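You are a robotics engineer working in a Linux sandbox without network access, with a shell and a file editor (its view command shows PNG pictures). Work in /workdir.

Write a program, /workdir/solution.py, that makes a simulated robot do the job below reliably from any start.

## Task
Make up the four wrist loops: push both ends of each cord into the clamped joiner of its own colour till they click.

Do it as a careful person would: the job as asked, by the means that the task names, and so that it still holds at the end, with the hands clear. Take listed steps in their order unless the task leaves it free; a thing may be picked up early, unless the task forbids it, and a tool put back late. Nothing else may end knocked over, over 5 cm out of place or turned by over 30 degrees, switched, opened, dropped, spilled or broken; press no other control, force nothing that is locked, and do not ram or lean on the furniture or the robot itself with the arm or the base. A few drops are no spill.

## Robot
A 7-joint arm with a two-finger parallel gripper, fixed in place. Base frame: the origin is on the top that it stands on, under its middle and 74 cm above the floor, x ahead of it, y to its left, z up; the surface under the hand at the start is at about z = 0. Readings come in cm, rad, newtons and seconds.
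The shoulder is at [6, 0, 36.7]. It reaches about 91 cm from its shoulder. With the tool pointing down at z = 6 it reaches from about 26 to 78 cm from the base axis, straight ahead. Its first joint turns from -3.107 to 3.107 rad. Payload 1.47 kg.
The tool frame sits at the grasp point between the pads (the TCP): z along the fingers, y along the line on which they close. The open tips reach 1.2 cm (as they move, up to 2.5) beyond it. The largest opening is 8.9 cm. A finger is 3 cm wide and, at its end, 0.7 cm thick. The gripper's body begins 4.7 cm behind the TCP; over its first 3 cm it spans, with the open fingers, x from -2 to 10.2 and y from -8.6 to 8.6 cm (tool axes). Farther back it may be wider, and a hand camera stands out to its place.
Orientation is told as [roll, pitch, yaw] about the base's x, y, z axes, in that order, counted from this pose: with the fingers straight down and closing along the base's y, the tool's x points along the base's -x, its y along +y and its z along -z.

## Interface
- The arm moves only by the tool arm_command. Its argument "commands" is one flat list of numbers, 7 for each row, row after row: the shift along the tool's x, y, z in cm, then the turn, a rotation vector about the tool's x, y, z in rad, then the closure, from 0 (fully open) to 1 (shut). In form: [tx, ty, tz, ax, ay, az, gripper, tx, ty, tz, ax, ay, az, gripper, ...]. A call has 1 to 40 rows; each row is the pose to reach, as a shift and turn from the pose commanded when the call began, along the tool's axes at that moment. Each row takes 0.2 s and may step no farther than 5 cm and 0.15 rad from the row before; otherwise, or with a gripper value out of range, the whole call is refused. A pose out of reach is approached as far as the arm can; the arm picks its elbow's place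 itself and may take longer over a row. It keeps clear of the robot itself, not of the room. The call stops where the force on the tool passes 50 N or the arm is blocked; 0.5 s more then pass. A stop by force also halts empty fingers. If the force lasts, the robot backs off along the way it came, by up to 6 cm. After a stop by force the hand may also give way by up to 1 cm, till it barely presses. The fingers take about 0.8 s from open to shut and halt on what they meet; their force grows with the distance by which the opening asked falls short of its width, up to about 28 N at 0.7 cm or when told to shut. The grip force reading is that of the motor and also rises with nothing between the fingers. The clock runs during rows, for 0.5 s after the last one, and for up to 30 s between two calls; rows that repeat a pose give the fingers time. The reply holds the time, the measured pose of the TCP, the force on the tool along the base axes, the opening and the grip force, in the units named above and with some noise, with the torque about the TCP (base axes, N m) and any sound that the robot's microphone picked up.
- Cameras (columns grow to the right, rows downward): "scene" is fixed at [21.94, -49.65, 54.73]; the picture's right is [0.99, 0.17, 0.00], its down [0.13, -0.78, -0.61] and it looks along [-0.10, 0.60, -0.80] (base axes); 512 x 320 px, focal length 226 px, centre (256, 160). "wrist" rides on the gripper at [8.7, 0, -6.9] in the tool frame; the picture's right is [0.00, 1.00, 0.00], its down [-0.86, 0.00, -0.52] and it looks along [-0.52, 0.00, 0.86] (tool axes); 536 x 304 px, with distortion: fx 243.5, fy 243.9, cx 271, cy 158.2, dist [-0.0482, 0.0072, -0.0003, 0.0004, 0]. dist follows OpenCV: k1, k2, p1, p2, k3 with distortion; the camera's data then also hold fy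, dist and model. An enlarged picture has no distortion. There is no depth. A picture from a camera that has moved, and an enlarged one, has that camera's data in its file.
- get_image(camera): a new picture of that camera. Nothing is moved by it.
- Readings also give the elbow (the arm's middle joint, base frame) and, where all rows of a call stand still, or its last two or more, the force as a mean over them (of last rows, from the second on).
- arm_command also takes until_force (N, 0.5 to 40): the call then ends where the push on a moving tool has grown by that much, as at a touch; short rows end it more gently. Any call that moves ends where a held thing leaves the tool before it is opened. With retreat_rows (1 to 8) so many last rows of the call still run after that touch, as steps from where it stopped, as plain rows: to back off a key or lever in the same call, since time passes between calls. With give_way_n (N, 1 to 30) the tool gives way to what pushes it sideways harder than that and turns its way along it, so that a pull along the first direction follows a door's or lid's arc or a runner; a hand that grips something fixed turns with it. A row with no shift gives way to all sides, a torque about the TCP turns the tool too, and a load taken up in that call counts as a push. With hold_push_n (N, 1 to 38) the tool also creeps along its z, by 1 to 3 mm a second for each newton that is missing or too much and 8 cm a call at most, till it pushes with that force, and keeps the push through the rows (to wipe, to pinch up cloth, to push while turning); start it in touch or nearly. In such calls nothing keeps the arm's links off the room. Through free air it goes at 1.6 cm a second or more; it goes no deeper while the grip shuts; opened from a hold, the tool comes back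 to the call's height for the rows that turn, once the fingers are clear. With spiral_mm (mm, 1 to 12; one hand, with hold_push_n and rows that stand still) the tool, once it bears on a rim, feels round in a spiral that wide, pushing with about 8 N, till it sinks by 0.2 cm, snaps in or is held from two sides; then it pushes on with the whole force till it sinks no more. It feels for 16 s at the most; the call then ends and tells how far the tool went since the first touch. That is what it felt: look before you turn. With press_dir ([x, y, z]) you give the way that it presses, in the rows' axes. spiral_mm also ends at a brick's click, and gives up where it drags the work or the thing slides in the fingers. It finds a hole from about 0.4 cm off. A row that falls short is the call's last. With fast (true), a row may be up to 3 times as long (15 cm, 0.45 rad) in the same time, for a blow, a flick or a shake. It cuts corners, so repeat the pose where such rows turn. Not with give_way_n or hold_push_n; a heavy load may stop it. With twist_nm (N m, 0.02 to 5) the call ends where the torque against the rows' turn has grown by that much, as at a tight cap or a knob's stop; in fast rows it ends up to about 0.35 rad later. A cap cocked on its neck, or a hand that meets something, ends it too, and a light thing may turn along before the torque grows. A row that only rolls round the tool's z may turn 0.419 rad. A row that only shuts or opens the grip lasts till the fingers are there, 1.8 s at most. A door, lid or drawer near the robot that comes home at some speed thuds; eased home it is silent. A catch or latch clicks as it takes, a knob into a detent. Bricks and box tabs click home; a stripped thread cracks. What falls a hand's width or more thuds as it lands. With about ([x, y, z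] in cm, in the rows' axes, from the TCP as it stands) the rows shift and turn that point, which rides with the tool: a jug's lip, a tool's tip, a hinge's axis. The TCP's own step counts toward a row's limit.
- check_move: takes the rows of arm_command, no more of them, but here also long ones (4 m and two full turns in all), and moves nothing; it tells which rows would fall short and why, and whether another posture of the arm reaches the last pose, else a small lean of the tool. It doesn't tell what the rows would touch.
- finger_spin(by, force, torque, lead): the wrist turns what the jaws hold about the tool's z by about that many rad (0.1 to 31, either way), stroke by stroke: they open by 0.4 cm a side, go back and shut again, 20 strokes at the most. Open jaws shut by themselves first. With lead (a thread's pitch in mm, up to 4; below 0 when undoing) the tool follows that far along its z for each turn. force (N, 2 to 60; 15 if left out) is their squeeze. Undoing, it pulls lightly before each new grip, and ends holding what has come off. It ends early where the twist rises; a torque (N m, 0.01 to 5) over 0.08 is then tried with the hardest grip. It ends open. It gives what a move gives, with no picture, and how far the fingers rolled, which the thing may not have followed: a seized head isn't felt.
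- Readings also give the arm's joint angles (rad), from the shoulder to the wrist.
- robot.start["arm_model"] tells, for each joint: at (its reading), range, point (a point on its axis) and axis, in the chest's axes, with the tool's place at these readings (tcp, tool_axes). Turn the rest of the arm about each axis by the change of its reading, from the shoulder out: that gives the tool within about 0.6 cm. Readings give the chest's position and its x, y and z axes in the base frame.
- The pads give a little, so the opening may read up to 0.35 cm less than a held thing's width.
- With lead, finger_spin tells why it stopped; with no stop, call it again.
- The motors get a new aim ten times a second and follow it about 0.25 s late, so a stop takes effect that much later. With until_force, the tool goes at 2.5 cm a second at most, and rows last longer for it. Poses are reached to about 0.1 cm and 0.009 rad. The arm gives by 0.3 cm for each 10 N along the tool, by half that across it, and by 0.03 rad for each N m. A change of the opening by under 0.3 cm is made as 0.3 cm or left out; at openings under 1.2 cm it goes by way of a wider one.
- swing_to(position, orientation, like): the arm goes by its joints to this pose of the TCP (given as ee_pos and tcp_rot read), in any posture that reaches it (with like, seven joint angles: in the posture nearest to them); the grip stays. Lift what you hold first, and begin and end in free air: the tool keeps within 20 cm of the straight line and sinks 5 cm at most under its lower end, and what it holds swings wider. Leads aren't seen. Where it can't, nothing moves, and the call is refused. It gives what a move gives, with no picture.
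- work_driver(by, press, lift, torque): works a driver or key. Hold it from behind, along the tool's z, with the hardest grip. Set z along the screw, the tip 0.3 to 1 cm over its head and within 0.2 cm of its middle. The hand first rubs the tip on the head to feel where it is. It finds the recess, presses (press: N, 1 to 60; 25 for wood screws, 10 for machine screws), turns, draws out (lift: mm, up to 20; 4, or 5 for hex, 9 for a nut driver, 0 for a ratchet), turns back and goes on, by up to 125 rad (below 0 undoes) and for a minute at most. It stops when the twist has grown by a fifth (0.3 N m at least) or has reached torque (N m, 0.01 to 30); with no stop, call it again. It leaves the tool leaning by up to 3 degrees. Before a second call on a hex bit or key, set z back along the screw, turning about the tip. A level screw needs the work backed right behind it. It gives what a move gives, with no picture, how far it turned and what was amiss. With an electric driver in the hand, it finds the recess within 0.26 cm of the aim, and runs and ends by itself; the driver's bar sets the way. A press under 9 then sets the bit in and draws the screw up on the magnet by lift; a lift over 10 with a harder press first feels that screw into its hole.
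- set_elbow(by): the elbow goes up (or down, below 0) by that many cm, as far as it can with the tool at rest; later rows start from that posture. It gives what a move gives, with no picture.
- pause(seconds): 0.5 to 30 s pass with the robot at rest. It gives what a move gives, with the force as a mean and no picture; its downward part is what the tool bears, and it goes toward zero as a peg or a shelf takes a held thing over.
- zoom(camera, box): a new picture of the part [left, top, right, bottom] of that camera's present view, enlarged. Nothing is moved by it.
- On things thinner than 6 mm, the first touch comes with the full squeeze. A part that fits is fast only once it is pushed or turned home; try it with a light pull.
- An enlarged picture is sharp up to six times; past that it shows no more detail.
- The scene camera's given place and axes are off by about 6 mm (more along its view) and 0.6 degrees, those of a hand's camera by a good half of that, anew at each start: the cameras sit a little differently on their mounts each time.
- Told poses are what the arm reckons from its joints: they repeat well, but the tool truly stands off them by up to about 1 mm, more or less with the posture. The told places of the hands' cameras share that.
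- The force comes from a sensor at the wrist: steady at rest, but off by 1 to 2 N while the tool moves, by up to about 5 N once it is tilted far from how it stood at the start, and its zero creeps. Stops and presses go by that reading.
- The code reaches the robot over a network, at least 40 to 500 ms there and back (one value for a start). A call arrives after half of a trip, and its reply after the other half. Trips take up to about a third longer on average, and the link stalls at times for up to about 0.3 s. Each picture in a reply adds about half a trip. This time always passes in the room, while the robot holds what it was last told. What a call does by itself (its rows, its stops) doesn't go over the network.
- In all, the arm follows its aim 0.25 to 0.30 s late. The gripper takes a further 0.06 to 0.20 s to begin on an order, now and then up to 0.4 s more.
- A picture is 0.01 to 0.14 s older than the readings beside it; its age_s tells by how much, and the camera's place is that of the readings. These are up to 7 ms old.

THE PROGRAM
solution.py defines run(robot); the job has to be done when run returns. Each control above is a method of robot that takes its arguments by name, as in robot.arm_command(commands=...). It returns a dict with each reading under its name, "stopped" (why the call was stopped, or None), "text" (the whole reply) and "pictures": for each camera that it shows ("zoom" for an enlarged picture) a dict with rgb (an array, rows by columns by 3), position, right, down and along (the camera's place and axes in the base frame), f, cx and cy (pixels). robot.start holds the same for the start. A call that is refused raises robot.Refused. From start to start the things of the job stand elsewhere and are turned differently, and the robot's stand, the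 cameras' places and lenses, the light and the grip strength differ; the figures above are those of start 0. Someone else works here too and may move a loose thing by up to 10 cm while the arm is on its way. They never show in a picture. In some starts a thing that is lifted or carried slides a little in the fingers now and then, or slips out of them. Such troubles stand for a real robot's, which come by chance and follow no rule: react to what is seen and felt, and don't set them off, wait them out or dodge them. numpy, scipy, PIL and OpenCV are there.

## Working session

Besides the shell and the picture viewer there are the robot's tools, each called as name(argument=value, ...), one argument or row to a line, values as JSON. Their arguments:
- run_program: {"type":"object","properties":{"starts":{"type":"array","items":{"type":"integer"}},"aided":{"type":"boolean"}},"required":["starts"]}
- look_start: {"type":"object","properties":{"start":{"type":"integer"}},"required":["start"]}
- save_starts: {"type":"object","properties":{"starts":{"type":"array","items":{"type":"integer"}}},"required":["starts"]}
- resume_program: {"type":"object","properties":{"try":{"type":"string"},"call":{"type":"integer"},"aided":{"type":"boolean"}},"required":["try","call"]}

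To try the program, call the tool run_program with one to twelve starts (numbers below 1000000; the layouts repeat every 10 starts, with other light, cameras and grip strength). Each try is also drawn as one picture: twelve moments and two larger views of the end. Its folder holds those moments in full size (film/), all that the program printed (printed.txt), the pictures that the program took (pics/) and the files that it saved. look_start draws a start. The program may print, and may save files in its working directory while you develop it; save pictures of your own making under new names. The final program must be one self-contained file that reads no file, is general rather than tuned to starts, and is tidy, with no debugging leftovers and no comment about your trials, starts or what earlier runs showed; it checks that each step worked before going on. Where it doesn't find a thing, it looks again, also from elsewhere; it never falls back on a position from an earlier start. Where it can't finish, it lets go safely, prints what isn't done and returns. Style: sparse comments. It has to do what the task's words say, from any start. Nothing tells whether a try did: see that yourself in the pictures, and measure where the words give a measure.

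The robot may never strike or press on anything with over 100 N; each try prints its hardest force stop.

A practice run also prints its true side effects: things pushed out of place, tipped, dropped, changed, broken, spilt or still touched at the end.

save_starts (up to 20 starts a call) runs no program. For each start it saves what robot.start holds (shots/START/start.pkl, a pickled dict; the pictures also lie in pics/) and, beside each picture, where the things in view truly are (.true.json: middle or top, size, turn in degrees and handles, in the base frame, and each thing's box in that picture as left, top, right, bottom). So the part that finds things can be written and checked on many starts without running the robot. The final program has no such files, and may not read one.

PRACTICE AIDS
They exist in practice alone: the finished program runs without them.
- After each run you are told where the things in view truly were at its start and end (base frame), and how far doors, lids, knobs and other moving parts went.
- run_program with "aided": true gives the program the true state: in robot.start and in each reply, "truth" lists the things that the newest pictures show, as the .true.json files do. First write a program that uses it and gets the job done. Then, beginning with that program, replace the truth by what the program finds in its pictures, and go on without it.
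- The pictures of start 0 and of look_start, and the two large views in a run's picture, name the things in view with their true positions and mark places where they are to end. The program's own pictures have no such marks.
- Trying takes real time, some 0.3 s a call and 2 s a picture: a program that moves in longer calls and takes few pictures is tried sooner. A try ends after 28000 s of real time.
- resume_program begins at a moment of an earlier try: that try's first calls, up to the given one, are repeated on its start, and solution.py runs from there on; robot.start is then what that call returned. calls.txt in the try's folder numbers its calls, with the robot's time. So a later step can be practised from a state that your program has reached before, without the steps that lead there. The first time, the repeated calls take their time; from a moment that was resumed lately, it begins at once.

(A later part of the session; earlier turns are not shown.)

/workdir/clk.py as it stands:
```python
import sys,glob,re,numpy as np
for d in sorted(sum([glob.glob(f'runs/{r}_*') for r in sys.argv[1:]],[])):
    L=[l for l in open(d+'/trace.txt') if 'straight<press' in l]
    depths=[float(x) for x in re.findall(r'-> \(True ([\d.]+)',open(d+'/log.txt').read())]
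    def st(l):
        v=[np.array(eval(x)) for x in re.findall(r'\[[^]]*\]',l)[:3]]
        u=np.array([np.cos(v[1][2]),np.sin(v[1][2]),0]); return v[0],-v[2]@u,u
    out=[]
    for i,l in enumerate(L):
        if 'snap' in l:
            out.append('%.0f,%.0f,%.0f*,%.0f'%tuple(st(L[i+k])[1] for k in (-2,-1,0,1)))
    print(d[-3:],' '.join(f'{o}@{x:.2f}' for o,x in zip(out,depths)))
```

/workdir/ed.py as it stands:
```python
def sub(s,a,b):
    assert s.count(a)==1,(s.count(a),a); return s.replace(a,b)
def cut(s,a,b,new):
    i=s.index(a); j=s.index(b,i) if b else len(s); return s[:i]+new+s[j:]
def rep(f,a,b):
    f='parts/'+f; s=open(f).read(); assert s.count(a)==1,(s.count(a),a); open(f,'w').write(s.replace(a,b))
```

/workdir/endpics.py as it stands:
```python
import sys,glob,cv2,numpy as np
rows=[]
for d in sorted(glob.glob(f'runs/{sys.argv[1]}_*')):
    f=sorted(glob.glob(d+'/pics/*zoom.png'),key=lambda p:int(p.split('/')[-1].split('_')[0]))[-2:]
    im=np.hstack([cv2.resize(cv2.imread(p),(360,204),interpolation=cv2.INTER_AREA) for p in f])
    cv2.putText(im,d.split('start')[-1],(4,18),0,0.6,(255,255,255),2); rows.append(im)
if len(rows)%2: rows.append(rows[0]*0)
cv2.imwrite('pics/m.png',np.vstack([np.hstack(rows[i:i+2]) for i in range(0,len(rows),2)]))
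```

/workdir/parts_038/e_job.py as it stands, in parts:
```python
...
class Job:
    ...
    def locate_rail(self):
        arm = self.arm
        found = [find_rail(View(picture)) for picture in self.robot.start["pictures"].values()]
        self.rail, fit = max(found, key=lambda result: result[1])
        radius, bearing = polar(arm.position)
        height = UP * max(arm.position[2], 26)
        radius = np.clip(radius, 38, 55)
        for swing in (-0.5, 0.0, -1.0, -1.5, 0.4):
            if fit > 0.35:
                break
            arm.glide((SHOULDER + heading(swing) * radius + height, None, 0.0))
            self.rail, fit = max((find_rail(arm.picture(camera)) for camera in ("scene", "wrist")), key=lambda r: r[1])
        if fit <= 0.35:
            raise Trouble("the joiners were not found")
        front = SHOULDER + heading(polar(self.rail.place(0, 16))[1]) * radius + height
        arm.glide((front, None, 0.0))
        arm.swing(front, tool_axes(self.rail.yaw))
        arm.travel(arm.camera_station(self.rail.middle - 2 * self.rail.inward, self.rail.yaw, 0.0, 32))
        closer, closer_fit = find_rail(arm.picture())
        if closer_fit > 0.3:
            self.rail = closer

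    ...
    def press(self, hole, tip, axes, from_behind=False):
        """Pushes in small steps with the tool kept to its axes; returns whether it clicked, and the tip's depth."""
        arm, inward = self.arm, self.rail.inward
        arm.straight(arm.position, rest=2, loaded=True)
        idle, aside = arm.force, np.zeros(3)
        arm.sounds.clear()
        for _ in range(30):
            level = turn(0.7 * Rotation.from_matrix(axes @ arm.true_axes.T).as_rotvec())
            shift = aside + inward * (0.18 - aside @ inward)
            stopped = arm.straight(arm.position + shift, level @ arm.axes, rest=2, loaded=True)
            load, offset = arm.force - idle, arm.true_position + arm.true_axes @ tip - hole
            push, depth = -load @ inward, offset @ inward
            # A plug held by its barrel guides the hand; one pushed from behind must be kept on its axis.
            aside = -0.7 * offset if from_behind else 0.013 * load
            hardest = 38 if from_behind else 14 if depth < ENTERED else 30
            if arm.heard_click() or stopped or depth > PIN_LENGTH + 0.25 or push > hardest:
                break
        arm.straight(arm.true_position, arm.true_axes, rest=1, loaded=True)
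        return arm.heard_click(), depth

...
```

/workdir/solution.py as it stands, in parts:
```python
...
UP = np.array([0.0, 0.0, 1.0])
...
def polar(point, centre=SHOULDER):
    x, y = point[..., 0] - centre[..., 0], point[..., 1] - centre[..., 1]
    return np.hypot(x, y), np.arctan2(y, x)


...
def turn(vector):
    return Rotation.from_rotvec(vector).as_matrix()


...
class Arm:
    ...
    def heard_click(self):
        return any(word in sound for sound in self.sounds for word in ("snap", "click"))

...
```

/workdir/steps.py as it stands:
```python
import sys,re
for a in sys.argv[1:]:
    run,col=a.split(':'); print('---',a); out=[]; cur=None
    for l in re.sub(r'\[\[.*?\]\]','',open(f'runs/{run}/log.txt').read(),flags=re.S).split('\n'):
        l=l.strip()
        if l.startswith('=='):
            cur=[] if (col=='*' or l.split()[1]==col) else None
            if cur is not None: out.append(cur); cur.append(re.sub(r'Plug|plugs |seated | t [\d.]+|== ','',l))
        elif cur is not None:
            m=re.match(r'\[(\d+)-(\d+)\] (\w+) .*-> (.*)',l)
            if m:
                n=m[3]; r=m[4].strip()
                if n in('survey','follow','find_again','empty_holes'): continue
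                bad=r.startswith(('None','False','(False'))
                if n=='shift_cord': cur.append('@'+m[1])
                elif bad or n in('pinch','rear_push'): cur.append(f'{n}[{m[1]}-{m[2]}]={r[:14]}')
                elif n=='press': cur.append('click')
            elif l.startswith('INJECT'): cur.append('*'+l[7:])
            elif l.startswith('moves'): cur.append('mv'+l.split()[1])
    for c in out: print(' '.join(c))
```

run_program(
  starts=[220,151,222,123,134,225,226,227,228,229,214,101],
)

```text
start 220: the program ran to its end; ended at 591 s after 414 calls; force stops 0; side effects: none; picture: runs/040_start220/film.png
truly, at the start (base frame, cm): red loop cord middle [54.7, -23.6, 0.3]; black loop cord middle [9.7, -29.6, 0.2]; black cord end middle [9.4, -19.7, 0.5], turned -11.0 degrees; black cord end middle [13.7, -20.5, 0.5], turned -11.0 degrees; green loop cord middle [78.5, -14.5, 0.3]; blue loop cord middle [19.1, -14.6, 0.3]; blue cord end middle [16.9, -5.0, 0.5], turned 0.0 degrees; blue cord end middle [21.3, -4.9, 0.5], turned 0.0 degrees
truly, at the end (base frame, cm): red loop cord middle [31.5, -13.2, 1.6]; red cord end middle [29.9, -3.7, 2.9], turned 3.0 degrees; red cord end middle [32.5, -3.7, 3.0], turned 3.0 degrees; black loop cord middle [39.1, -12.9, 1.6]; black cord end middle [37.5, -3.3, 3.0], turned 3.0 degrees; black cord end middle [40.1, -3.3, 3.0], turned 3.0 degrees; green loop cord middle [46.5, -12.5, 1.6]; green cord end middle [45.1, -3.0, 3.0], turned 2.0 degrees; green cord end middle [47.7, -3.0, 2.9], turned 3.0 degrees; blue loop cord middle [54.8, -12.1, 1.6]; blue cord end middle [52.7, -2.6, 3.0], turned 3.0 degrees; blue cord end middle [55.3, -2.5, 3.0], turned 3.0 degrees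; wrist loop card middle [34.2, 16.2, 9.0], turned 3.0 degrees
END t 591.4 calls 414 pics 46 real 851 failures {'red': 2, 'black': 2, 'green': 2, 'blue': 2}

start 151: the program ran to its end; ended at 600 s after 418 calls; force stops 0; side effects: none; picture: runs/040_start151/film.png
truly, at the start (base frame, cm): red loop cord middle [49.5, -30.7, 0.3]; red cord end middle [47.8, -20.9, 0.5], turned -3.0 degrees; red cord end middle [52.2, -21.2, 0.5], turned -3.0 degrees; black loop cord middle [10.0, -29.9, 0.3]; black cord end middle [5.9, -20.8, 0.5], turned 12.0 degrees; black cord end middle [10.2, -19.9, 0.5], turned 12.0 degrees; green loop cord middle [70.8, -35.4, 0.3]; green cord end middle [67.8, -25.9, 0.5], turned 5.0 degrees; green cord end middle [72.2, -25.5, 0.5], turned 5.0 degrees; blue loop cord middle [18.6, -15.2, 0.3]; wrist loop card middle [46.5, 8.2, 9.0], turned -8.0 degrees
truly, at the end (base frame, cm): red loop cord middle [27.6, -17.5, 1.6]; red cord end middle [27.6, -7.8, 2.9], turned -6.0 degrees; red cord end middle [30.2, -8.3, 3.0], turned -6.0 degrees; black loop cord middle [35.2, -18.3, 1.6]; black cord end middle [35.1, -8.7, 2.9], turned -6.0 degrees; black cord end middle [37.7, -9.0, 3.0], turned -6.0 degrees; green loop cord middle [42.7, -19.1, 1.6]; green cord end middle [42.7, -9.5, 2.9], turned -6.0 degrees; green cord end middle [45.3, -9.8, 2.9], turned -6.0 degrees; blue loop cord middle [50.8, -20.0, 1.6]; blue cord end middle [50.3, -10.3, 2.9], turned -6.0 degrees; blue cord end middle [52.8, -10.6, 3.0], turned -6.0 degrees; wrist loop card middle [46.5, 8.2, 9.0], turned -8.0 degrees
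END t 599.7 calls 418 pics 48 real 901 failures {'red': 2, 'black': 2, 'green': 2, 'blue': 3}

start 222: the program ran to its end; ended at 739 s after 465 calls; force stops 0; side effects: none; picture: runs/040_start222/film.png
truly, at the start (base frame, cm): red loop cord middle [61.6, -16.3, 0.3]; black loop cord middle [8.8, -24.5, 0.3]; black cord end middle [11.3, -14.8, 0.5], turned -27.0 degrees; green loop cord middle [77.8, -8.7, 0.3]; blue loop cord middle [35.7, -18.3, 0.3]; blue cord end middle [31.4, -9.4, 0.5], turned 13.0 degrees; blue cord end middle [35.7, -8.4, 0.5], turned 13.0 degrees
truly, at the end (base frame, cm): red loop cord middle [33.0, -13.3, 1.6]; red cord end middle [31.1, -3.9, 3.0], turned 4.0 degrees; red cord end middle [33.7, -3.7, 3.0], turned 4.0 degrees; black loop cord middle [40.9, -12.8, 1.6]; black cord end middle [38.7, -3.4, 2.9], turned 4.0 degrees; black cord end middle [41.3, -3.2, 2.9], turned 4.0 degrees; green loop cord middle [48.0, -12.4, 1.6]; green cord end middle [46.3, -2.9, 3.0], turned 4.0 degrees; green cord end middle [48.9, -2.8, 2.9], turned 4.0 degrees; blue loop cord middle [55.6, -11.8, 1.6]; blue cord end middle [53.9, -2.4, 3.0], turned 4.0 degrees; blue cord end middle [56.5, -2.2, 3.0], turned 4.0 degrees; wrist loop card middle [44.4, 14.5, 9.0], turned 6.0 degrees
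END t 738.4 calls 465 pics 53 real 1089 failures {'red': 2, 'black': 3, 'green': 2, 'blue': 2}

start 123: the program ran to its end; ended at 662 s after 441 calls; force stops 0; side effects: none; picture: runs/040_start123/film.png
truly, at the start (base frame, cm): red loop cord middle [48.2, -36.2, 0.3]; red cord end middle [47.7, -26.3, 0.5], turned -10.0 degrees; red cord end middle [52.0, -27.1, 0.5], turned -10.0 degrees; black loop cord middle [8.9, -32.7, 0.2]; green loop cord middle [74.6, -26.0, 0.3]; green cord end middle [71.6, -16.5, 0.5], turned 5.0 degrees; green cord end middle [76.0, -16.1, 0.5], turned 5.0 degrees; blue loop cord middle [29.6, -33.4, 0.3]; blue cord end middle [23.5, -25.6, 0.5], turned 25.0 degrees; blue cord end middle [27.5, -23.7, 0.5], turned 25.0 degrees
truly, at the end (base frame, cm): red loop cord middle [29.5, -19.7, 1.6]; red cord end middle [30.2, -10.1, 3.0], turned -11.0 degrees; red cord end middle [32.7, -10.7, 3.0], turned -11.0 degrees; black loop cord middle [37.3, -21.3, 1.6]; black cord end middle [37.7, -11.6, 2.9], turned -11.0 degrees; black cord end middle [40.2, -12.1, 2.9], turned -11.0 degrees; green loop cord middle [44.3, -22.7, 1.6]; green cord end middle [45.1, -13.1, 3.0], turned -11.0 degrees; green cord end middle [47.7, -13.6, 3.0], turned -11.0 degrees; blue loop cord middle [52.3, -24.2, 1.6]; blue cord end middle [52.6, -14.6, 2.9], turned -11.0 degrees; blue cord end middle [55.1, -15.1, 2.9], turned -11.0 degrees; wrist loop card middle [42.3, 7.7, 9.0], turned -10.0 degrees
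END t 661.6 calls 441 pics 49 real 982 failures {'red': 2, 'black': 2, 'green': 2, 'blue': 3}

start 134: the program ran to its end; ended at 706 s after 463 calls; force stops 0; side effects: none; picture: runs/040_start134/film.png
truly, at the start (base frame, cm): red loop cord middle [35.1, -21.7, 0.2]; red cord end middle [25.9, -25.6, 0.5], turned 100.0 degrees; red cord end middle [25.2, -21.3, 0.5], turned 100.0 degrees; black loop cord middle [15.3, -73.3, 0.3]; black cord end middle [5.4, -72.4, 0.5], turned 72.0 degrees; black cord end middle [6.8, -68.2, 0.5], turned 72.0 degrees; green loop cord middle [26.4, -8.3, 0.3]; green cord end middle [16.5, -8.0, 0.5], turned 75.0 degrees; green cord end middle [17.6, -3.7, 0.5], turned 75.0 degrees; blue loop cord middle [17.2, -52.6, 0.3]; blue cord end middle [10.6, -60.0, 0.5], turned 125.0 degrees; blue cord end middle [8.0, -56.5, 0.5], turned 125.0 degrees; wrist loop card middle [-11.7, -43.5, 9.0], turned 92.0 degrees
truly, at the end (base frame, cm): red loop cord middle [18.6, -46.6, 1.6]; red cord end middle [9.2, -48.7, 2.9], turned 92.0 degrees; red cord end middle [9.0, -46.1, 3.0], turned 93.0 degrees; black loop cord middle [18.4, -39.1, 1.6]; black cord end middle [8.9, -41.1, 3.0], turned 93.0 degrees; black cord end middle [8.8, -38.5, 2.9], turned 93.0 degrees; green loop cord middle [18.0, -31.8, 1.6]; green cord end middle [8.5, -33.5, 2.9], turned 92.0 degrees; green cord end middle [8.4, -30.9, 2.9], turned 92.0 degrees; blue loop cord middle [17.6, -23.8, 1.6]; blue cord end middle [8.2, -25.9, 3.0], turned 93.0 degrees; blue cord end middle [8.0, -23.3, 3.0], turned 93.0 degrees; wrist loop card middle [-11.7, -43.5, 9.0], turned 92.0 degrees
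END t 705.7 calls 463 pics 55 real 1045 failures {'red': 2, 'black': 2, 'green': 3, 'blue': 3}

start 225: the program ran to its end; ended at 705 s after 402 calls; force stops 0; side effects: none; picture: runs/040_start225/film.png
truly, at the start (base frame, cm): red loop cord middle [75.2, -8.9, 0.3]; red cord end middle [67.7, -2.5, 0.5], turned 36.0 degrees; red cord end middle [71.2, 0.1, 0.5], turned 36.0 degrees; black loop cord middle [19.4, -18.0, 0.3]; black cord end middle [17.8, -8.2, 0.5], turned -3.0 degrees; black cord end middle [22.2, -8.4, 0.5], turned -3.0 degrees; green loop cord middle [71.5, -24.6, 0.3]; green cord end middle [73.9, -14.9, 0.5], turned -27.0 degrees; green cord end middle [77.9, -16.9, 0.5], turned -27.0 degrees; blue loop cord middle [31.9, -33.3, 0.2]; blue cord end middle [26.0, -25.3, 0.5], turned 23.0 degrees; blue cord end middle [30.1, -23.5, 0.5], turned 23.0 degrees
truly, at the end (base frame, cm): red loop cord middle [30.9, -16.0, 1.6]; red cord end middle [29.9, -6.5, 2.9], turned -2.0 degrees; red cord end middle [32.5, -6.5, 2.9], turned -1.0 degrees; black loop cord middle [38.9, -16.1, 1.6]; black cord end middle [37.5, -6.5, 2.9], turned -1.0 degrees; black cord end middle [40.1, -6.6, 2.9], turned -1.0 degrees; green loop cord middle [46.0, -16.3, 1.6]; green cord end middle [45.1, -6.7, 2.9], turned -1.0 degrees; green cord end middle [47.7, -6.7, 3.0], turned -1.0 degrees; blue loop cord middle [54.1, -16.4, 1.6]; blue cord end middle [52.7, -6.8, 3.0], turned -1.0 degrees; blue cord end middle [55.3, -6.9, 3.0], turned -1.0 degrees; wrist loop card middle [49.0, 11.6, 9.0], turned 4.0 degrees
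END t 704.7 calls 402 pics 47 real 1021 failures {'red': 2, 'black': 2, 'green': 2, 'blue': 2}

start 226: the program ran to its end; ended at 620 s after 430 calls; force stops 0; side effects: none; picture: runs/040_start226/film.png
truly, at the start (base frame, cm): red loop cord middle [61.2, -2.1, 0.3]; red cord end middle [56.9, 6.8, 0.5], turned 12.0 degrees; red cord end middle [61.2, 7.8, 0.5], turned 12.0 degrees; black loop cord middle [8.9, -27.3, 0.3]; black cord end middle [4.2, -18.6, 0.5], turned 15.0 degrees; green loop cord middle [70.8, -7.3, 0.3]; blue loop cord middle [18.4, -24.8, 0.3]; blue cord end middle [24.2, -16.7, 0.5], turned -23.0 degrees
truly, at the end (base frame, cm): red loop cord middle [26.7, -11.1, 1.6]; black loop cord middle [34.6, -9.9, 1.6]; black cord end middle [31.6, -0.7, 2.9], turned 9.0 degrees; black cord end middle [34.2, -0.2, 2.9], turned 9.0 degrees; green loop cord middle [41.6, -8.8, 1.6]; green cord end middle [39.1, 0.6, 2.9], turned 9.0 degrees; green cord end middle [41.7, 0.9, 2.9], turned 9.0 degrees; blue loop cord middle [49.6, -7.5, 1.6]; blue cord end middle [46.6, 1.7, 3.0], turned 9.0 degrees; blue cord end middle [49.2, 2.1, 3.0], turned 9.0 degrees; wrist loop card middle [38.4, 19.6, 9.0], turned 0.0 degrees
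END t 619.8 calls 430 pics 49 real 931 failures {'red': 2, 'black': 3, 'green': 2, 'blue': 2}

start 227: the program ran to its end; ended at 756 s after 463 calls; force stops 0; side effects: none; picture: runs/040_start227/film.png
truly, at the start (base frame, cm): red loop cord middle [65.3, -29.3, 0.2]; red cord end middle [58.7, -21.9, 0.5], turned 28.0 degrees; red cord end middle [62.6, -19.8, 0.5], turned 28.0 degrees; black loop cord middle [17.9, -16.7, 0.3]; black cord end middle [14.3, -7.5, 0.5], turned 9.0 degrees; black cord end middle [18.6, -6.8, 0.5], turned 9.0 degrees; green loop cord middle [78.4, -12.3, 0.3]; green cord end middle [74.0, -3.4, 0.5], turned 14.0 degrees; green cord end middle [78.3, -2.4, 0.5], turned 14.0 degrees; blue loop cord middle [21.2, -8.6, 0.4]; wrist loop card middle [42.2, 16.2, 9.0], turned 1.0 degrees
truly, at the end (base frame, cm): red loop cord middle [31.9, -13.0, 1.6]; red cord end middle [30.2, -3.6, 2.9], turned 3.0 degrees; red cord end middle [32.8, -3.4, 2.9], turned 3.0 degrees; black loop cord middle [39.9, -12.5, 1.6]; black cord end middle [37.8, -3.1, 2.9], turned 3.0 degrees; black cord end middle [40.4, -2.9, 3.0], turned 3.0 degrees; green loop cord middle [46.9, -12.2, 1.6]; green cord end middle [45.4, -2.7, 2.9], turned 3.0 degrees; green cord end middle [48.0, -2.6, 2.9], turned 3.0 degrees; blue loop cord middle [53.3, -11.5, 1.6]; blue cord end middle [53.0, -2.2, 3.0], turned 3.0 degrees; blue cord end middle [55.6, -2.0, 3.0], turned 3.0 degrees; wrist loop card middle [42.2, 16.2, 9.0], turned 1.0 degrees
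END t 755.9 calls 463 pics 52 real 1083 failures {'red': 2, 'black': 3, 'green': 2, 'blue': 3}

start 228: the program ran to its end; ended at 738 s after 466 calls; force stops 0; side effects: none; picture: runs/040_start228/film.png
truly, at the start (base frame, cm): red loop cord middle [57.7, -4.1, 0.3]; red cord end middle [60.7, 5.4, 0.5], turned -31.0 degrees; red cord end middle [64.5, 3.2, 0.5], turned -31.0 degrees; black loop cord middle [7.6, -23.9, 0.3]; black cord end middle [8.9, -14.0, 0.5], turned -20.0 degrees; green loop cord middle [72.5, -19.7, 0.3]; green cord end middle [70.9, -9.9, 0.5], turned -3.0 degrees; green cord end middle [75.3, -10.1, 0.5], turned -3.0 degrees; blue loop cord middle [19.9, -30.0, 0.2]; blue cord end middle [21.6, -20.2, 0.5], turned -22.0 degrees; blue cord end middle [25.7, -21.9, 0.5], turned -22.0 degrees; wrist loop card middle [37.6, 16.4, 9.0], turned 6.0 degrees
truly, at the end (base frame, cm): red loop cord middle [27.5, -11.0, 1.6]; red cord end middle [28.7, -1.4, 2.9], turned 2.0 degrees; black loop cord middle [35.6, -10.8, 1.6]; black cord end middle [33.7, -1.3, 3.0], turned 2.0 degrees; black cord end middle [36.3, -1.2, 2.9], turned 2.0 degrees; green loop cord middle [42.5, -10.6, 1.6]; green cord end middle [41.3, -1.0, 3.0], turned 1.0 degrees; green cord end middle [43.9, -1.0, 2.9], turned 1.0 degrees; blue loop cord middle [50.8, -10.5, 1.6]; blue cord end middle [48.9, -1.0, 2.9], turned 1.0 degrees; blue cord end middle [51.5, -0.9, 2.9], turned 2.0 degrees; wrist loop card middle [37.6, 16.4, 9.0], turned 6.0 degrees
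END t 737.9 calls 466 pics 51 real 1059 failures {'red': 3, 'black': 3, 'green': 2, 'blue': 2}

start 229: the program ran to its end; ended at 846 s after 480 calls; force stops 0; side effects: none; picture: runs/040_start229/film.png
truly, at the start (base frame, cm): red loop cord middle [61.1, -7.3, 0.3]; red cord end middle [53.5, -1.0, 0.5], turned 37.0 degrees; red cord end middle [57.0, 1.7, 0.5], turned 37.0 degrees; black loop cord middle [21.0, -21.8, 0.3]; black cord end middle [16.1, -13.2, 0.5], turned 17.0 degrees; black cord end middle [20.3, -11.9, 0.5], turned 17.0 degrees; green loop cord middle [78.8, -14.7, 0.2]; green cord end middle [74.9, -5.6, 0.5], turned 10.0 degrees; blue loop cord middle [35.0, -25.0, 0.2]; blue cord end middle [35.8, -15.1, 0.5], turned -18.0 degrees; blue cord end middle [40.0, -16.4, 0.5], turned -18.0 degrees; wrist loop card middle [29.3, 22.0, 9.0], turned 16.0 degrees
truly, at the end (base frame, cm): red loop cord middle [34.5, -7.1, 1.6]; red cord end middle [31.4, 2.0, 3.0], turned 13.0 degrees; red cord end middle [33.9, 2.5, 2.9], turned 13.0 degrees; black loop cord middle [42.4, -5.3, 1.6]; black cord end middle [38.8, 3.7, 2.9], turned 13.0 degrees; black cord end middle [41.3, 4.3, 2.9], turned 13.0 degrees; green loop cord middle [49.3, -3.7, 1.6]; green cord end middle [46.2, 5.4, 2.9], turned 13.0 degrees; green cord end middle [48.7, 5.9, 2.9], turned 13.0 degrees; blue loop cord middle [57.3, -1.8, 1.6]; blue cord end middle [53.6, 7.2, 3.0], turned 13.0 degrees; blue cord end middle [56.1, 7.7, 3.0], turned 13.0 degrees; wrist loop card middle [29.3, 22.0, 9.0], turned 16.0 degrees
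END t 845.9 calls 480 pics 57 real 1177 failures {'red': 2, 'black': 3, 'green': 2, 'blue': 3}

start 214: the program ran to its end; ended at 773 s after 497 calls; force stops 0; side effects: none; picture: runs/040_start214/film.png
truly, at the start (base frame, cm): red loop cord middle [35.1, -21.7, 0.2]; black loop cord middle [15.3, -73.3, 0.3]; black cord end middle [5.4, -72.4, 0.5], turned 72.0 degrees; black cord end middle [6.8, -68.2, 0.5], turned 72.0 degrees; green loop cord middle [26.4, -8.3, 0.3]; blue loop cord middle [17.2, -52.6, 0.3]
truly, at the end (base frame, cm): red loop cord middle [18.6, -47.2, 1.6]; red cord end middle [9.1, -48.7, 2.9], turned 92.0 degrees; red cord end middle [9.1, -46.1, 2.9], turned 92.0 degrees; black loop cord middle [18.3, -39.1, 1.6]; black cord end middle [8.8, -41.1, 2.9], turned 92.0 degrees; black cord end middle [8.7, -38.5, 2.9], turned 93.0 degrees; green loop cord middle [17.9, -32.0, 1.6]; green cord end middle [8.4, -33.5, 2.9], turned 92.0 degrees; green cord end middle [8.3, -30.9, 3.0], turned 93.0 degrees; blue loop cord middle [17.7, -24.4, 1.6]; blue cord end middle [8.2, -25.9, 2.9], turned 92.0 degrees; blue cord end middle [8.0, -23.3, 2.9], turned 93.0 degrees; wrist loop card middle [-11.7, -43.5, 9.0], turned 92.0 degrees
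END t 772.6 calls 497 pics 55 real 1150 failures {'red': 3, 'black': 2, 'green': 3, 'blue': 3}

start 101: the program ran to its end; ended at 638 s after 427 calls; force stops 0; side effects: none; picture: runs/040_start101/film.png
truly, at the start (base frame, cm): red loop cord middle [49.5, -30.7, 0.3]; red cord end middle [47.8, -20.9, 0.5], turned -3.0 degrees; red cord end middle [52.2, -21.2, 0.5], turned -3.0 degrees; black loop cord middle [10.0, -29.9, 0.3]; black cord end middle [5.9, -20.8, 0.5], turned 12.0 degrees; black cord end middle [10.2, -19.9, 0.5], turned 12.0 degrees; green loop cord middle [70.8, -35.4, 0.3]; green cord end middle [67.8, -25.9, 0.5], turned 5.0 degrees; green cord end middle [72.2, -25.5, 0.5], turned 5.0 degrees; blue loop cord middle [18.6, -15.2, 0.3]
truly, at the end (base frame, cm): red loop cord middle [27.7, -17.5, 1.6]; red cord end middle [27.6, -8.0, 2.9], turned -6.0 degrees; red cord end middle [30.2, -8.2, 3.0], turned -6.0 degrees; black loop cord middle [35.1, -18.3, 1.6]; black cord end middle [35.2, -8.7, 3.0], turned -6.0 degrees; black cord end middle [37.7, -9.0, 2.9], turned -6.0 degrees; green loop cord middle [42.8, -19.2, 1.6]; green cord end middle [42.7, -9.6, 2.9], turned -6.0 degrees; green cord end middle [45.3, -9.8, 3.0], turned -6.0 degrees; blue loop cord middle [50.8, -20.1, 1.6]; blue cord end middle [50.3, -10.4, 2.9], turned -6.0 degrees; blue cord end middle [52.8, -10.7, 3.0], turned -6.0 degrees; wrist loop card middle [46.5, 8.2, 9.0], turned -8.0 degrees
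END t 638.4 calls 427 pics 48 real 939 failures {'red': 2, 'black': 2, 'green': 2, 'blue': 3}
```

```bash
cd /workdir && python - <<'E'
from ed import rep
f='e_job.py'
rep(f,'''        for _ in range(30):
            level = turn(0.7 * Rotation.from_matrix(axes @ arm.true_axes.T).as_rotvec())
            shift = aside + inward * (0.18 - aside @ inward)
''','''        for _ in range(30):
            # The click comes just short of flush, so one short step follows it.
            clicked = arm.heard_click()
            level = turn(0.7 * Rotation.from_matrix(axes @ arm.true_axes.T).as_rotvec())
            shift = aside + inward * ((0.12 if clicked else 0.18) - aside @ inward)
''')
rep(f,"if arm.heard_click() or stopped or depth","if clicked or stopped or depth")
rep(f,'''        radius, bearing = polar(arm.position)
        height = UP * max(arm.position[2], 26)
        radius = np.clip(radius, 38, 55)
''','''        radius = np.clip(polar(arm.position)[0], 38, 55)
        height = UP * max(arm.position[2], 26)
''')
E
diff parts_038/e_job.py parts/e_job.py; sh build.sh; grep -c "short of flush" solution.py; for d in runs/040_*; do echo -n "$(grep -c snap $d/trace.txt) "; done
```

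```text
75c75
<         radius, bearing = polar(arm.position)
---
>         radius = np.clip(polar(arm.position)[0], 38, 55)
77d76
<         radius = np.clip(radius, 38, 55)
332a332,333
>             # The click comes just short of flush, so one short step follows it.
>             clicked = arm.heard_click()
334c335
<             shift = aside + inward * (0.18 - aside @ inward)
---
>             shift = aside + inward * ((0.12 if clicked else 0.18) - aside @ inward)
341c342
<             if arm.heard_click() or stopped or depth > PIN_LENGTH + 0.25 or push > hardest:
---
>             if clicked or stopped or depth > PIN_LENGTH + 0.25 or push > hardest:
1
8 8 8 8 8 8 8 8 8 8 8 8 
```

run_program(
  starts=[230,151,232,123,134,235,236,237,238,239,234,101],
)

```text
start 230: the program ran to its end; ended at 602 s after 409 calls; force stops 0; side effects: none; picture: runs/041_start230/film.png
truly, at the start (base frame, cm): red loop cord middle [54.7, -23.6, 0.3]; red cord end middle [49.7, -15.0, 0.5], turned 17.0 degrees; red cord end middle [54.0, -13.7, 0.5], turned 17.0 degrees; black loop cord middle [9.7, -29.6, 0.2]; black cord end middle [9.4, -19.7, 0.5], turned -11.0 degrees; black cord end middle [13.7, -20.5, 0.5], turned -11.0 degrees; green loop cord middle [78.5, -14.5, 0.3]; green cord end middle [76.2, -4.9, 0.5], turned 1.0 degrees; green cord end middle [80.6, -4.8, 0.5], turned 1.0 degrees; blue loop cord middle [19.1, -14.6, 0.3]
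truly, at the end (base frame, cm): red loop cord middle [31.5, -13.1, 1.6]; red cord end middle [29.9, -3.7, 2.9], turned 2.0 degrees; red cord end middle [32.5, -3.5, 3.0], turned 3.0 degrees; black loop cord middle [39.4, -12.8, 1.6]; black cord end middle [37.5, -3.3, 3.0], turned 3.0 degrees; black cord end middle [40.1, -3.2, 3.0], turned 3.0 degrees; green loop cord middle [46.5, -12.5, 1.6]; green cord end middle [45.1, -3.0, 3.0], turned 2.0 degrees; green cord end middle [47.7, -2.9, 2.9], turned 2.0 degrees; blue loop cord middle [54.8, -12.1, 1.6]; blue cord end middle [52.7, -2.6, 3.0], turned 3.0 degrees; blue cord end middle [55.3, -2.5, 3.0], turned 3.0 degrees; wrist loop card middle [34.2, 16.2, 9.0], turned 3.0 degrees
END t 601.9 calls 409 pics 46 real 1093 failures {'red': 2, 'black': 2, 'green': 2, 'blue': 2}

start 151: the program ran to its end; ended at 601 s after 428 calls; force stops 0; side effects: none; picture: runs/041_start151/film.png
truly, at the start (base frame, cm): red loop cord middle [49.5, -30.7, 0.3]; red cord end middle [47.8, -20.9, 0.5], turned -3.0 degrees; red cord end middle [52.2, -21.2, 0.5], turned -3.0 degrees; black loop cord middle [10.0, -29.9, 0.3]; black cord end middle [5.9, -20.8, 0.5], turned 12.0 degrees; black cord end middle [10.2, -19.9, 0.5], turned 12.0 degrees; green loop cord middle [70.8, -35.4, 0.3]; green cord end middle [67.8, -25.9, 0.5], turned 5.0 degrees; green cord end middle [72.2, -25.5, 0.5], turned 5.0 degrees; blue loop cord middle [18.6, -15.2, 0.3]; wrist loop card middle [46.5, 8.2, 9.0], turned -8.0 degrees
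truly, at the end (base frame, cm): red loop cord middle [27.7, -17.5, 1.6]; red cord end middle [27.6, -7.8, 3.0], turned -6.0 degrees; red cord end middle [30.2, -8.2, 2.9], turned -6.0 degrees; black loop cord middle [35.1, -18.3, 1.6]; black cord end middle [35.1, -8.7, 2.9], turned -6.0 degrees; black cord end middle [37.7, -9.0, 2.9], turned -6.0 degrees; green loop cord middle [42.6, -19.1, 1.5]; green cord end middle [42.7, -9.5, 2.9], turned -6.0 degrees; green cord end middle [45.3, -9.8, 2.9], turned -6.0 degrees; blue loop cord middle [50.8, -20.0, 1.6]; blue cord end middle [50.3, -10.3, 3.0], turned -6.0 degrees; blue cord end middle [52.9, -10.6, 2.9], turned -6.0 degrees; wrist loop card middle [46.5, 8.2, 9.0], turned -8.0 degrees
END t 600.8 calls 428 pics 48 real 1079 failures {'red': 2, 'black': 2, 'green': 2, 'blue': 3}

start 232: the program ran to its end; ended at 696 s after 453 calls; force stops 0; side effects: none; picture: runs/041_start232/film.png
truly, at the start (base frame, cm): red loop cord middle [61.6, -16.3, 0.3]; red cord end middle [64.8, -7.0, 0.5], turned -32.0 degrees; red cord end middle [68.6, -9.3, 0.5], turned -32.0 degrees; black loop cord middle [8.8, -24.5, 0.3]; green loop cord middle [77.8, -8.8, 0.3]; green cord end middle [75.0, 0.8, 0.5], turned 4.0 degrees; green cord end middle [79.4, 1.1, 0.5], turned 4.0 degrees; blue loop cord middle [35.7, -18.3, 0.3]; blue cord end middle [31.4, -9.4, 0.5], turned 13.0 degrees; blue cord end middle [35.7, -8.4, 0.5], turned 13.0 degrees; wrist loop card middle [44.5, 14.5, 9.0], turned 6.0 degrees
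truly, at the end (base frame, cm): red loop cord middle [32.9, -13.4, 1.6]; red cord end middle [31.1, -3.9, 2.9], turned 4.0 degrees; red cord end middle [33.7, -3.7, 3.0], turned 4.0 degrees; black loop cord middle [40.6, -12.9, 1.5]; black cord end middle [38.7, -3.4, 2.9], turned 4.0 degrees; black cord end middle [41.3, -3.3, 2.9], turned 4.0 degrees; green loop cord middle [48.0, -12.4, 1.6]; green cord end middle [46.3, -2.9, 2.9], turned 4.0 degrees; green cord end middle [48.9, -2.7, 3.0], turned 4.0 degrees; blue loop cord middle [55.6, -11.9, 1.6]; blue cord end middle [53.9, -2.4, 2.9], turned 4.0 degrees; blue cord end middle [56.5, -2.2, 3.0], turned 4.0 degrees; wrist loop card middle [44.5, 14.5, 9.0], turned 6.0 degrees
END t 696.4 calls 453 pics 50 real 1183 failures {'red': 2, 'black': 3, 'green': 2, 'blue': 2}

start 123: the program ran to its end; ended at 654 s after 444 calls; force stops 0; side effects: none; picture: runs/041_start123/film.png
truly, at the start (base frame, cm): red loop cord middle [48.2, -36.2, 0.3]; red cord end middle [47.7, -26.3, 0.5], turned -10.0 degrees; red cord end middle [52.0, -27.1, 0.5], turned -10.0 degrees; black loop cord middle [8.9, -32.7, 0.2]; green loop cord middle [74.6, -26.0, 0.3]; green cord end middle [71.6, -16.5, 0.5], turned 5.0 degrees; green cord end middle [76.0, -16.1, 0.5], turned 5.0 degrees; blue loop cord middle [29.6, -33.4, 0.3]; blue cord end middle [23.5, -25.6, 0.5], turned 25.0 degrees; blue cord end middle [27.5, -23.7, 0.5], turned 25.0 degrees
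truly, at the end (base frame, cm): red loop cord middle [29.6, -19.7, 1.6]; red cord end middle [30.2, -10.2, 2.9], turned -11.0 degrees; red cord end middle [32.8, -10.7, 3.0], turned -11.0 degrees; black loop cord middle [37.1, -21.3, 1.6]; black cord end middle [37.7, -11.7, 3.0], turned -11.0 degrees; black cord end middle [40.2, -12.1, 2.9], turned -11.0 degrees; green loop cord middle [44.3, -22.7, 1.6]; green cord end middle [45.1, -13.1, 3.0], turned -11.0 degrees; green cord end middle [47.7, -13.6, 3.0], turned -11.0 degrees; blue loop cord middle [52.3, -24.2, 1.6]; blue cord end middle [52.6, -14.6, 3.0], turned -11.0 degrees; blue cord end middle [55.1, -15.1, 3.0], turned -11.0 degrees; wrist loop card middle [42.3, 7.7, 9.0], turned -10.0 degrees
END t 653.8 calls 444 pics 49 real 1147 failures {'red': 2, 'black': 2, 'green': 2, 'blue': 3}

start 134: the program ran to its end; ended at 749 s after 503 calls; force stops 0; side effects: none; picture: runs/041_start134/film.png
truly, at the start (base frame, cm): red loop cord middle [35.1, -21.7, 0.2]; red cord end middle [25.9, -25.6, 0.5], turned 100.0 degrees; red cord end middle [25.2, -21.3, 0.5], turned 100.0 degrees; black loop cord middle [15.3, -73.3, 0.3]; black cord end middle [5.4, -72.4, 0.5], turned 72.0 degrees; black cord end middle [6.8, -68.2, 0.5], turned 72.0 degrees; green loop cord middle [26.4, -8.3, 0.3]; green cord end middle [16.5, -8.0, 0.5], turned 75.0 degrees; green cord end middle [17.6, -3.7, 0.5], turned 75.0 degrees; blue loop cord middle [17.2, -52.6, 0.3]; blue cord end middle [10.6, -60.0, 0.5], turned 125.0 degrees; blue cord end middle [8.0, -56.5, 0.5], turned 125.0 degrees; wrist loop card middle [-11.7, -43.5, 9.0], turned 92.0 degrees
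truly, at the end (base frame, cm): red loop cord middle [18.6, -47.1, 1.6]; red cord end middle [9.1, -48.7, 3.0], turned 92.0 degrees; red cord end middle [9.0, -46.1, 3.0], turned 92.0 degrees; black loop cord middle [18.3, -39.1, 1.6]; black cord end middle [8.8, -41.1, 3.0], turned 93.0 degrees; black cord end middle [8.7, -38.5, 3.0], turned 93.0 degrees; green loop cord middle [18.0, -32.0, 1.6]; green cord end middle [8.4, -33.5, 2.9], turned 92.0 degrees; green cord end middle [8.3, -30.9, 2.9], turned 93.0 degrees; blue loop cord middle [17.6, -24.5, 1.6]; blue cord end middle [8.1, -25.9, 3.0], turned 92.0 degrees; blue cord end middle [8.0, -23.3, 2.9], turned 93.0 degrees; wrist loop card middle [-11.7, -43.5, 9.0], turned 92.0 degrees
END t 748.7 calls 503 pics 56 real 1232 failures {'red': 3, 'black': 2, 'green': 3, 'blue': 3}

start 235: the program ran to its end; ended at 802 s after 432 calls; force stops 0; side effects: none; picture: runs/041_start235/film.png
truly, at the start (base frame, cm): red loop cord middle [75.2, -8.9, 0.3]; red cord end middle [67.7, -2.5, 0.5], turned 36.0 degrees; red cord end middle [71.2, 0.1, 0.5], turned 36.0 degrees; black loop cord middle [19.4, -18.0, 0.3]; green loop cord middle [71.5, -24.6, 0.3]; green cord end middle [73.9, -14.9, 0.5], turned -27.0 degrees; green cord end middle [77.9, -16.9, 0.5], turned -27.0 degrees; blue loop cord middle [31.9, -33.3, 0.2]; blue cord end middle [26.0, -25.3, 0.5], turned 23.0 degrees; blue cord end middle [30.1, -23.5, 0.5], turned 23.0 degrees; wrist loop card middle [49.0, 11.6, 9.0], turned 4.0 degrees
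truly, at the end (base frame, cm): red loop cord middle [30.8, -15.9, 1.6]; red cord end middle [29.9, -6.4, 2.9], turned -1.0 degrees; red cord end middle [32.5, -6.4, 2.9], turned -1.0 degrees; black loop cord middle [38.9, -16.1, 1.6]; black cord end middle [37.5, -6.5, 3.0], turned -1.0 degrees; black cord end middle [40.1, -6.6, 3.0], turned -1.0 degrees; green loop cord middle [45.9, -16.2, 1.6]; green cord end middle [45.1, -6.7, 3.0], turned -1.0 degrees; green cord end middle [47.7, -6.7, 3.0], turned -1.0 degrees; blue loop cord middle [54.1, -16.4, 1.6]; blue cord end middle [52.7, -6.8, 2.9], turned -1.0 degrees; blue cord end middle [55.3, -6.9, 2.9], turned -1.0 degrees; wrist loop card middle [49.0, 11.6, 9.0], turned 4.0 degrees
END t 801.3 calls 432 pics 47 real 1238 failures {'red': 2, 'black': 2, 'green': 2, 'blue': 2}

start 236: the program ran to its end; ended at 747 s after 440 calls; force stops 0; side effects: none; picture: runs/041_start236/film.png
truly, at the start (base frame, cm): red loop cord middle [61.2, -2.1, 0.3]; red cord end middle [56.9, 6.8, 0.5], turned 12.0 degrees; red cord end middle [61.2, 7.8, 0.5], turned 12.0 degrees; black loop cord middle [8.9, -27.3, 0.3]; black cord end middle [4.2, -18.6, 0.5], turned 15.0 degrees; black cord end middle [8.5, -17.4, 0.5], turned 15.0 degrees; green loop cord middle [70.8, -7.3, 0.3]; green cord end middle [64.0, -0.1, 0.5], turned 30.0 degrees; green cord end middle [67.6, 2.1, 0.5], turned 32.0 degrees; blue loop cord middle [18.4, -24.8, 0.3]; blue cord end middle [20.1, -15.0, 0.5], turned -23.0 degrees; wrist loop card middle [38.4, 19.6, 9.0], turned 0.0 degrees
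truly, at the end (base frame, cm): red loop cord middle [26.6, -11.0, 1.6]; red cord end middle [26.7, -1.3, 3.0], turned 9.0 degrees; black loop cord middle [34.5, -9.8, 1.6]; black cord end middle [31.6, -0.6, 3.0], turned 9.0 degrees; black cord end middle [34.2, -0.2, 3.0], turned 9.0 degrees; green loop cord middle [41.6, -8.7, 1.6]; green cord end middle [39.1, 0.6, 3.0], turned 9.0 degrees; green cord end middle [41.7, 1.0, 3.0], turned 9.0 degrees; blue loop cord middle [49.7, -7.5, 1.6]; blue cord end middle [46.6, 1.7, 3.0], turned 9.0 degrees; blue cord end middle [49.2, 2.1, 3.0], turned 9.0 degrees; wrist loop card middle [38.4, 19.6, 9.0], turned 0.0 degrees
END t 747.3 calls 440 pics 50 real 1234 failures {'red': 2, 'black': 3, 'green': 2, 'blue': 2}

start 237: the program ran to its end; ended at 666 s after 480 calls; force stops 0; side effects: none; picture: runs/041_start237/film.png
truly, at the start (base frame, cm): red loop cord middle [65.3, -29.3, 0.2]; red cord end middle [58.7, -21.9, 0.5], turned 28.0 degrees; red cord end middle [62.6, -19.8, 0.5], turned 28.0 degrees; black loop cord middle [17.9, -16.7, 0.3]; black cord end middle [14.3, -7.5, 0.5], turned 9.0 degrees; black cord end middle [18.6, -6.8, 0.5], turned 9.0 degrees; green loop cord middle [78.4, -12.3, 0.3]; green cord end middle [74.0, -3.4, 0.5], turned 14.0 degrees; green cord end middle [78.3, -2.4, 0.5], turned 14.0 degrees; blue loop cord middle [21.2, -8.6, 0.4]; blue cord end middle [15.6, -1.0, 0.5], turned 33.0 degrees; blue cord end middle [19.3, 1.4, 0.5], turned 33.0 degrees
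truly, at the end (base frame, cm): red loop cord middle [31.8, -12.9, 1.6]; red cord end middle [30.2, -3.5, 3.0], turned 3.0 degrees; red cord end middle [32.8, -3.3, 3.0], turned 3.0 degrees; black loop cord middle [39.8, -12.5, 1.6]; black cord end middle [37.8, -3.0, 2.9], turned 3.0 degrees; black cord end middle [40.4, -2.9, 2.9], turned 3.0 degrees; green loop cord middle [47.0, -12.1, 1.6]; green cord end middle [45.4, -2.6, 2.9], turned 3.0 degrees; green cord end middle [48.0, -2.5, 3.0], turned 3.0 degrees; blue loop cord middle [53.3, -11.5, 1.6]; blue cord end middle [53.0, -2.2, 3.0], turned 3.0 degrees; blue cord end middle [55.6, -2.0, 3.0], turned 3.0 degrees; wrist loop card middle [42.2, 16.2, 9.0], turned 1.0 degrees
END t 666.1 calls 480 pics 53 real 1137 failures {'red': 2, 'black': 3, 'green': 2, 'blue': 3}

start 238: the program ran to its end; ended at 769 s after 477 calls; force stops 0; side effects: none; picture: runs/041_start238/film.png
truly, at the start (base frame, cm): red loop cord middle [57.7, -4.1, 0.3]; red cord end middle [60.7, 5.4, 0.5], turned -31.0 degrees; red cord end middle [64.5, 3.2, 0.5], turned -31.0 degrees; black loop cord middle [7.6, -23.9, 0.3]; green loop cord middle [72.5, -19.7, 0.3]; green cord end middle [70.9, -9.9, 0.5], turned -3.0 degrees; green cord end middle [75.3, -10.1, 0.5], turned -3.0 degrees; blue loop cord middle [19.9, -30.0, 0.2]; wrist loop card middle [37.6, 16.4, 9.0], turned 6.0 degrees
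truly, at the end (base frame, cm): red loop cord middle [27.5, -11.0, 1.6]; red cord end middle [28.7, -1.4, 3.0], turned 2.0 degrees; black loop cord middle [35.1, -10.8, 1.6]; black cord end middle [33.7, -1.2, 3.0], turned 2.0 degrees; black cord end middle [36.3, -1.2, 2.9], turned 2.0 degrees; green loop cord middle [42.6, -10.6, 1.6]; green cord end middle [41.3, -1.1, 2.9], turned 1.0 degrees; green cord end middle [43.9, -1.0, 3.0], turned 2.0 degrees; blue loop cord middle [50.8, -10.3, 1.6]; blue cord end middle [48.9, -0.8, 2.9], turned 2.0 degrees; blue cord end middle [51.5, -0.8, 2.9], turned 2.0 degrees; wrist loop card middle [37.6, 16.4, 9.0], turned 6.0 degrees
END t 769.2 calls 477 pics 54 real 1238 failures {'red': 3, 'black': 3, 'green': 2, 'blue': 2}

start 239: the program ran to its end; ended at 1024 s after 663 calls; force stops 0; side effects: none; picture: runs/041_start239/film.png
truly, at the start (base frame, cm): red loop cord middle [61.1, -7.3, 0.3]; red cord end middle [53.5, -0.9, 0.5], turned 37.0 degrees; red cord end middle [57.0, 1.7, 0.5], turned 37.0 degrees; black loop cord middle [21.0, -21.8, 0.3]; green loop cord middle [78.8, -14.7, 0.2]; green cord end middle [74.9, -5.5, 0.5], turned 10.0 degrees; green cord end middle [79.2, -4.7, 0.5], turned 10.0 degrees; blue loop cord middle [35.0, -25.0, 0.2]; blue cord end middle [40.0, -16.4, 0.5], turned -18.0 degrees; wrist loop card middle [29.3, 22.0, 9.0], turned 16.0 degrees
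truly, at the end (base frame, cm): red loop cord middle [34.6, -7.0, 1.6]; red cord end middle [31.4, 2.0, 3.0], turned 13.0 degrees; red cord end middle [33.9, 2.6, 3.0], turned 13.0 degrees; black loop cord middle [42.4, -5.3, 1.6]; black cord end middle [38.8, 3.7, 2.9], turned 13.0 degrees; black cord end middle [41.3, 4.3, 2.9], turned 13.0 degrees; green loop cord middle [49.3, -3.6, 1.6]; green cord end middle [46.2, 5.4, 2.9], turned 13.0 degrees; green cord end middle [48.7, 6.0, 3.0], turned 13.0 degrees; blue loop cord middle [56.7, -1.9, 2.3]; blue cord end middle [56.1, 7.8, 2.9], turned -167.0 degrees; blue cord end middle [53.6, 7.2, 3.0], turned -165.0 degrees; wrist loop card middle [29.3, 22.0, 9.0], turned 16.0 degrees
END t 1023.6 calls 663 pics 85 real 1537 failures {'red': 2, 'black': 3, 'green': 2, 'blue': 6}

start 234: the program ran to its end; ended at 903 s after 538 calls; force stops 0; side effects: none; picture: runs/041_start234/film.png
truly, at the start (base frame, cm): red loop cord middle [35.1, -21.7, 0.2]; red cord end middle [25.9, -25.6, 0.5], turned 100.0 degrees; red cord end middle [25.2, -21.3, 0.5], turned 100.0 degrees; black loop cord middle [15.3, -73.3, 0.3]; black cord end middle [5.4, -72.4, 0.5], turned 72.0 degrees; black cord end middle [6.8, -68.2, 0.5], turned 72.0 degrees; green loop cord middle [26.4, -8.3, 0.3]; green cord end middle [16.5, -8.0, 0.5], turned 75.0 degrees; green cord end middle [17.6, -3.7, 0.5], turned 75.0 degrees; blue loop cord middle [17.2, -52.6, 0.3]; blue cord end middle [10.6, -60.0, 0.5], turned 125.0 degrees; blue cord end middle [8.0, -56.5, 0.5], turned 125.0 degrees
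truly, at the end (base frame, cm): red loop cord middle [18.6, -47.1, 1.6]; red cord end middle [9.1, -48.7, 3.0], turned 92.0 degrees; red cord end middle [9.0, -46.1, 3.0], turned 93.0 degrees; black loop cord middle [18.3, -39.1, 1.6]; black cord end middle [8.8, -41.1, 3.0], turned 92.0 degrees; black cord end middle [8.7, -38.5, 2.9], turned 93.0 degrees; green loop cord middle [17.9, -32.0, 1.6]; green cord end middle [8.4, -33.5, 3.0], turned 92.0 degrees; green cord end middle [8.3, -30.9, 3.0], turned 93.0 degrees; blue loop cord middle [17.6, -24.4, 1.6]; blue cord end middle [8.1, -25.9, 3.0], turned 93.0 degrees; blue cord end middle [8.0, -23.3, 2.9], turned 93.0 degrees; wrist loop card middle [-11.7, -43.5, 9.0], turned 92.0 degrees
END t 902.6 calls 538 pics 58 real 1398 failures {'red': 3, 'black': 3, 'green': 3, 'blue': 3}

start 101: the program ran to its end; ended at 646 s after 434 calls; force stops 0; side effects: none; picture: runs/041_start101/film.png
truly, at the start (base frame, cm): red loop cord middle [49.5, -30.7, 0.3]; red cord end middle [47.8, -20.9, 0.5], turned -3.0 degrees; red cord end middle [52.2, -21.2, 0.5], turned -3.0 degrees; black loop cord middle [10.0, -29.9, 0.3]; black cord end middle [5.9, -20.8, 0.5], turned 12.0 degrees; black cord end middle [10.2, -19.9, 0.5], turned 12.0 degrees; green loop cord middle [70.8, -35.4, 0.3]; green cord end middle [67.8, -25.9, 0.5], turned 5.0 degrees; green cord end middle [72.2, -25.5, 0.5], turned 5.0 degrees; blue loop cord middle [18.6, -15.2, 0.3]
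truly, at the end (base frame, cm): red loop cord middle [27.8, -17.5, 1.6]; red cord end middle [27.6, -7.8, 2.9], turned -6.0 degrees; red cord end middle [30.2, -8.1, 3.0], turned -6.0 degrees; black loop cord middle [35.6, -18.3, 1.6]; black cord end middle [35.1, -8.7, 3.0], turned -6.0 degrees; black cord end middle [37.7, -8.9, 3.0], turned -6.0 degrees; green loop cord middle [42.7, -19.1, 1.6]; green cord end middle [42.7, -9.5, 3.0], turned -6.0 degrees; green cord end middle [45.3, -9.8, 3.0], turned -6.0 degrees; blue loop cord middle [50.9, -20.0, 1.6]; blue cord end middle [50.3, -10.3, 3.0], turned -6.0 degrees; blue cord end middle [52.8, -10.6, 2.9], turned -6.0 degrees; wrist loop card middle [46.5, 8.2, 9.0], turned -8.0 degrees
END t 645.7 calls 434 pics 48 real 1138 failures {'red': 2, 'black': 2, 'green': 2, 'blue': 3}
```

```bash
cd /workdir && python clk.py 041; for d in runs/041_*; do echo -n "$(grep -c snap $d/trace.txt) "; done; echo; python endpics.py 041; python steps.py 041_start239:blue 2>&1 | cut -c1-220 | head -50
```

```text
101 10,10,10*,13@1.11 14,14,14*,15@1.11 11,12,12*,12@1.13 11,9,10*,12@1.14 17,20,16*,18@1.13 11,10,10*,12@1.14 9,11,10*,10@1.15 10,12,9*,10@1.15
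123 15,17,16*,15@1.03 10,12,11*,11@1.22 16,18,15*,16@1.14 19,20,17*,18@1.20 10,10,10*,11@0.98 8,9,9*,9@1.05 19,19,18*,20@1.16 16,18,16*,17@1.28
134 15,13,14*,16@1.22 16,18,14*,16@1.26 9,10,10*,10@1.21 19,21,18*,20@1.20 13,15,12*,13@1.24 19,21,19*,17@1.27 15,16,15*,16@1.19 14,16,14*,15@1.09
151 17,16,16*,19@1.00 9,11,11*,11@1.07 9,9,8*,9@1.12 11,12,10*,10@0.99 12,13,11*,12@1.03 13,16,14*,14@1.00 19,21,20*,20@1.10 7,8,7*,8@1.14
230 14,17,14*,14@1.20 8,8,8*,9@1.19 18,19,17*,18@1.24 9,8,8*,9@1.16 12,14,12*,11@1.13 13,14,14*,15@1.19 12,14,10*,11@1.17 9,10,10*,10@1.20
232 13,14,13*,14@1.14 10,12,10*,11@1.12 18,17,18*,20@1.06 14,17,13*,14@1.08 16,16,16*,16@1.11 9,9,9*,12@1.10 17,16,16*,18@1.08 15,17,15*,16@1.14
234 14,17,15*,15@1.21 9,8,8*,9@1.18 15,16,14*,15@1.25 20,21,19*,20@1.27 17,20,16*,19@1.22 9,11,8*,9@1.26 10,13,11*,11@1.17 10,10,10*,12@1.21
235 11,11,12*,12@1.14 19,20,17*,19@1.16 13,15,14*,14@1.16 14,17,16*,15@1.16 18,20,17*,18@1.21 12,11,12*,13@1.19 8,8,8*,10@1.16 7,9,9*,9@1.18
236 13,15,13*,14@1.20 12,12,12*,13@1.26 20,18,18*,21@1.15 14,15,14*,16@1.25 9,9,10*,11@1.20 16,17,16*,17@1.19 14,16,11*,15@1.18 16,16,16*,16@1.22
237 15,18,16*,16@1.16 18,21,19*,19@1.27 11,12,10*,10@1.12 11,13,11*,12@1.16 8,8,8*,8@1.15 9,10,10*,11@1.24 13,13,13*,15@1.22 16,18,15*,3@1.36
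238 8,8,8*,10@1.15 14,13,14*,14@1.17 15,16,15*,15@1.15 7,9,9*,9@1.05 19,21,16*,18@1.21 12,12,12*,14@1.15 10,11,10*,10@1.16 20,22,18*,19@1.31
239 12,14,10*,11@1.23 16,16,17*,18@1.15 19,20,18*,20@1.17 8,9,8*,8@1.28 11,15,13*,12@1.21 14,15,15*,16@1.18 10,10,10*,12@1.20 12,14,13*,12@1.22
8 8 8 8 8 8 8 8 8 8 8 8 
--- 041_start239:blue
blue [] () pts 108 mv54 pinch[147-157]=True @139
blue [] ((41.61 -22.06 351)) pts 140 mv38 pinch[185-195]=True @180
blue [] ((45.39 -15.42 59)) pts 34 mv10 pinch[251-261]=True @248
blue [] ((40.54 -12.52 78)) pts 54 click
blue [-1] () pts 112 mv100 pinch[373-380]=True @370
blue [-1] ((66.95 -4.86 25)) pts 158 click
```

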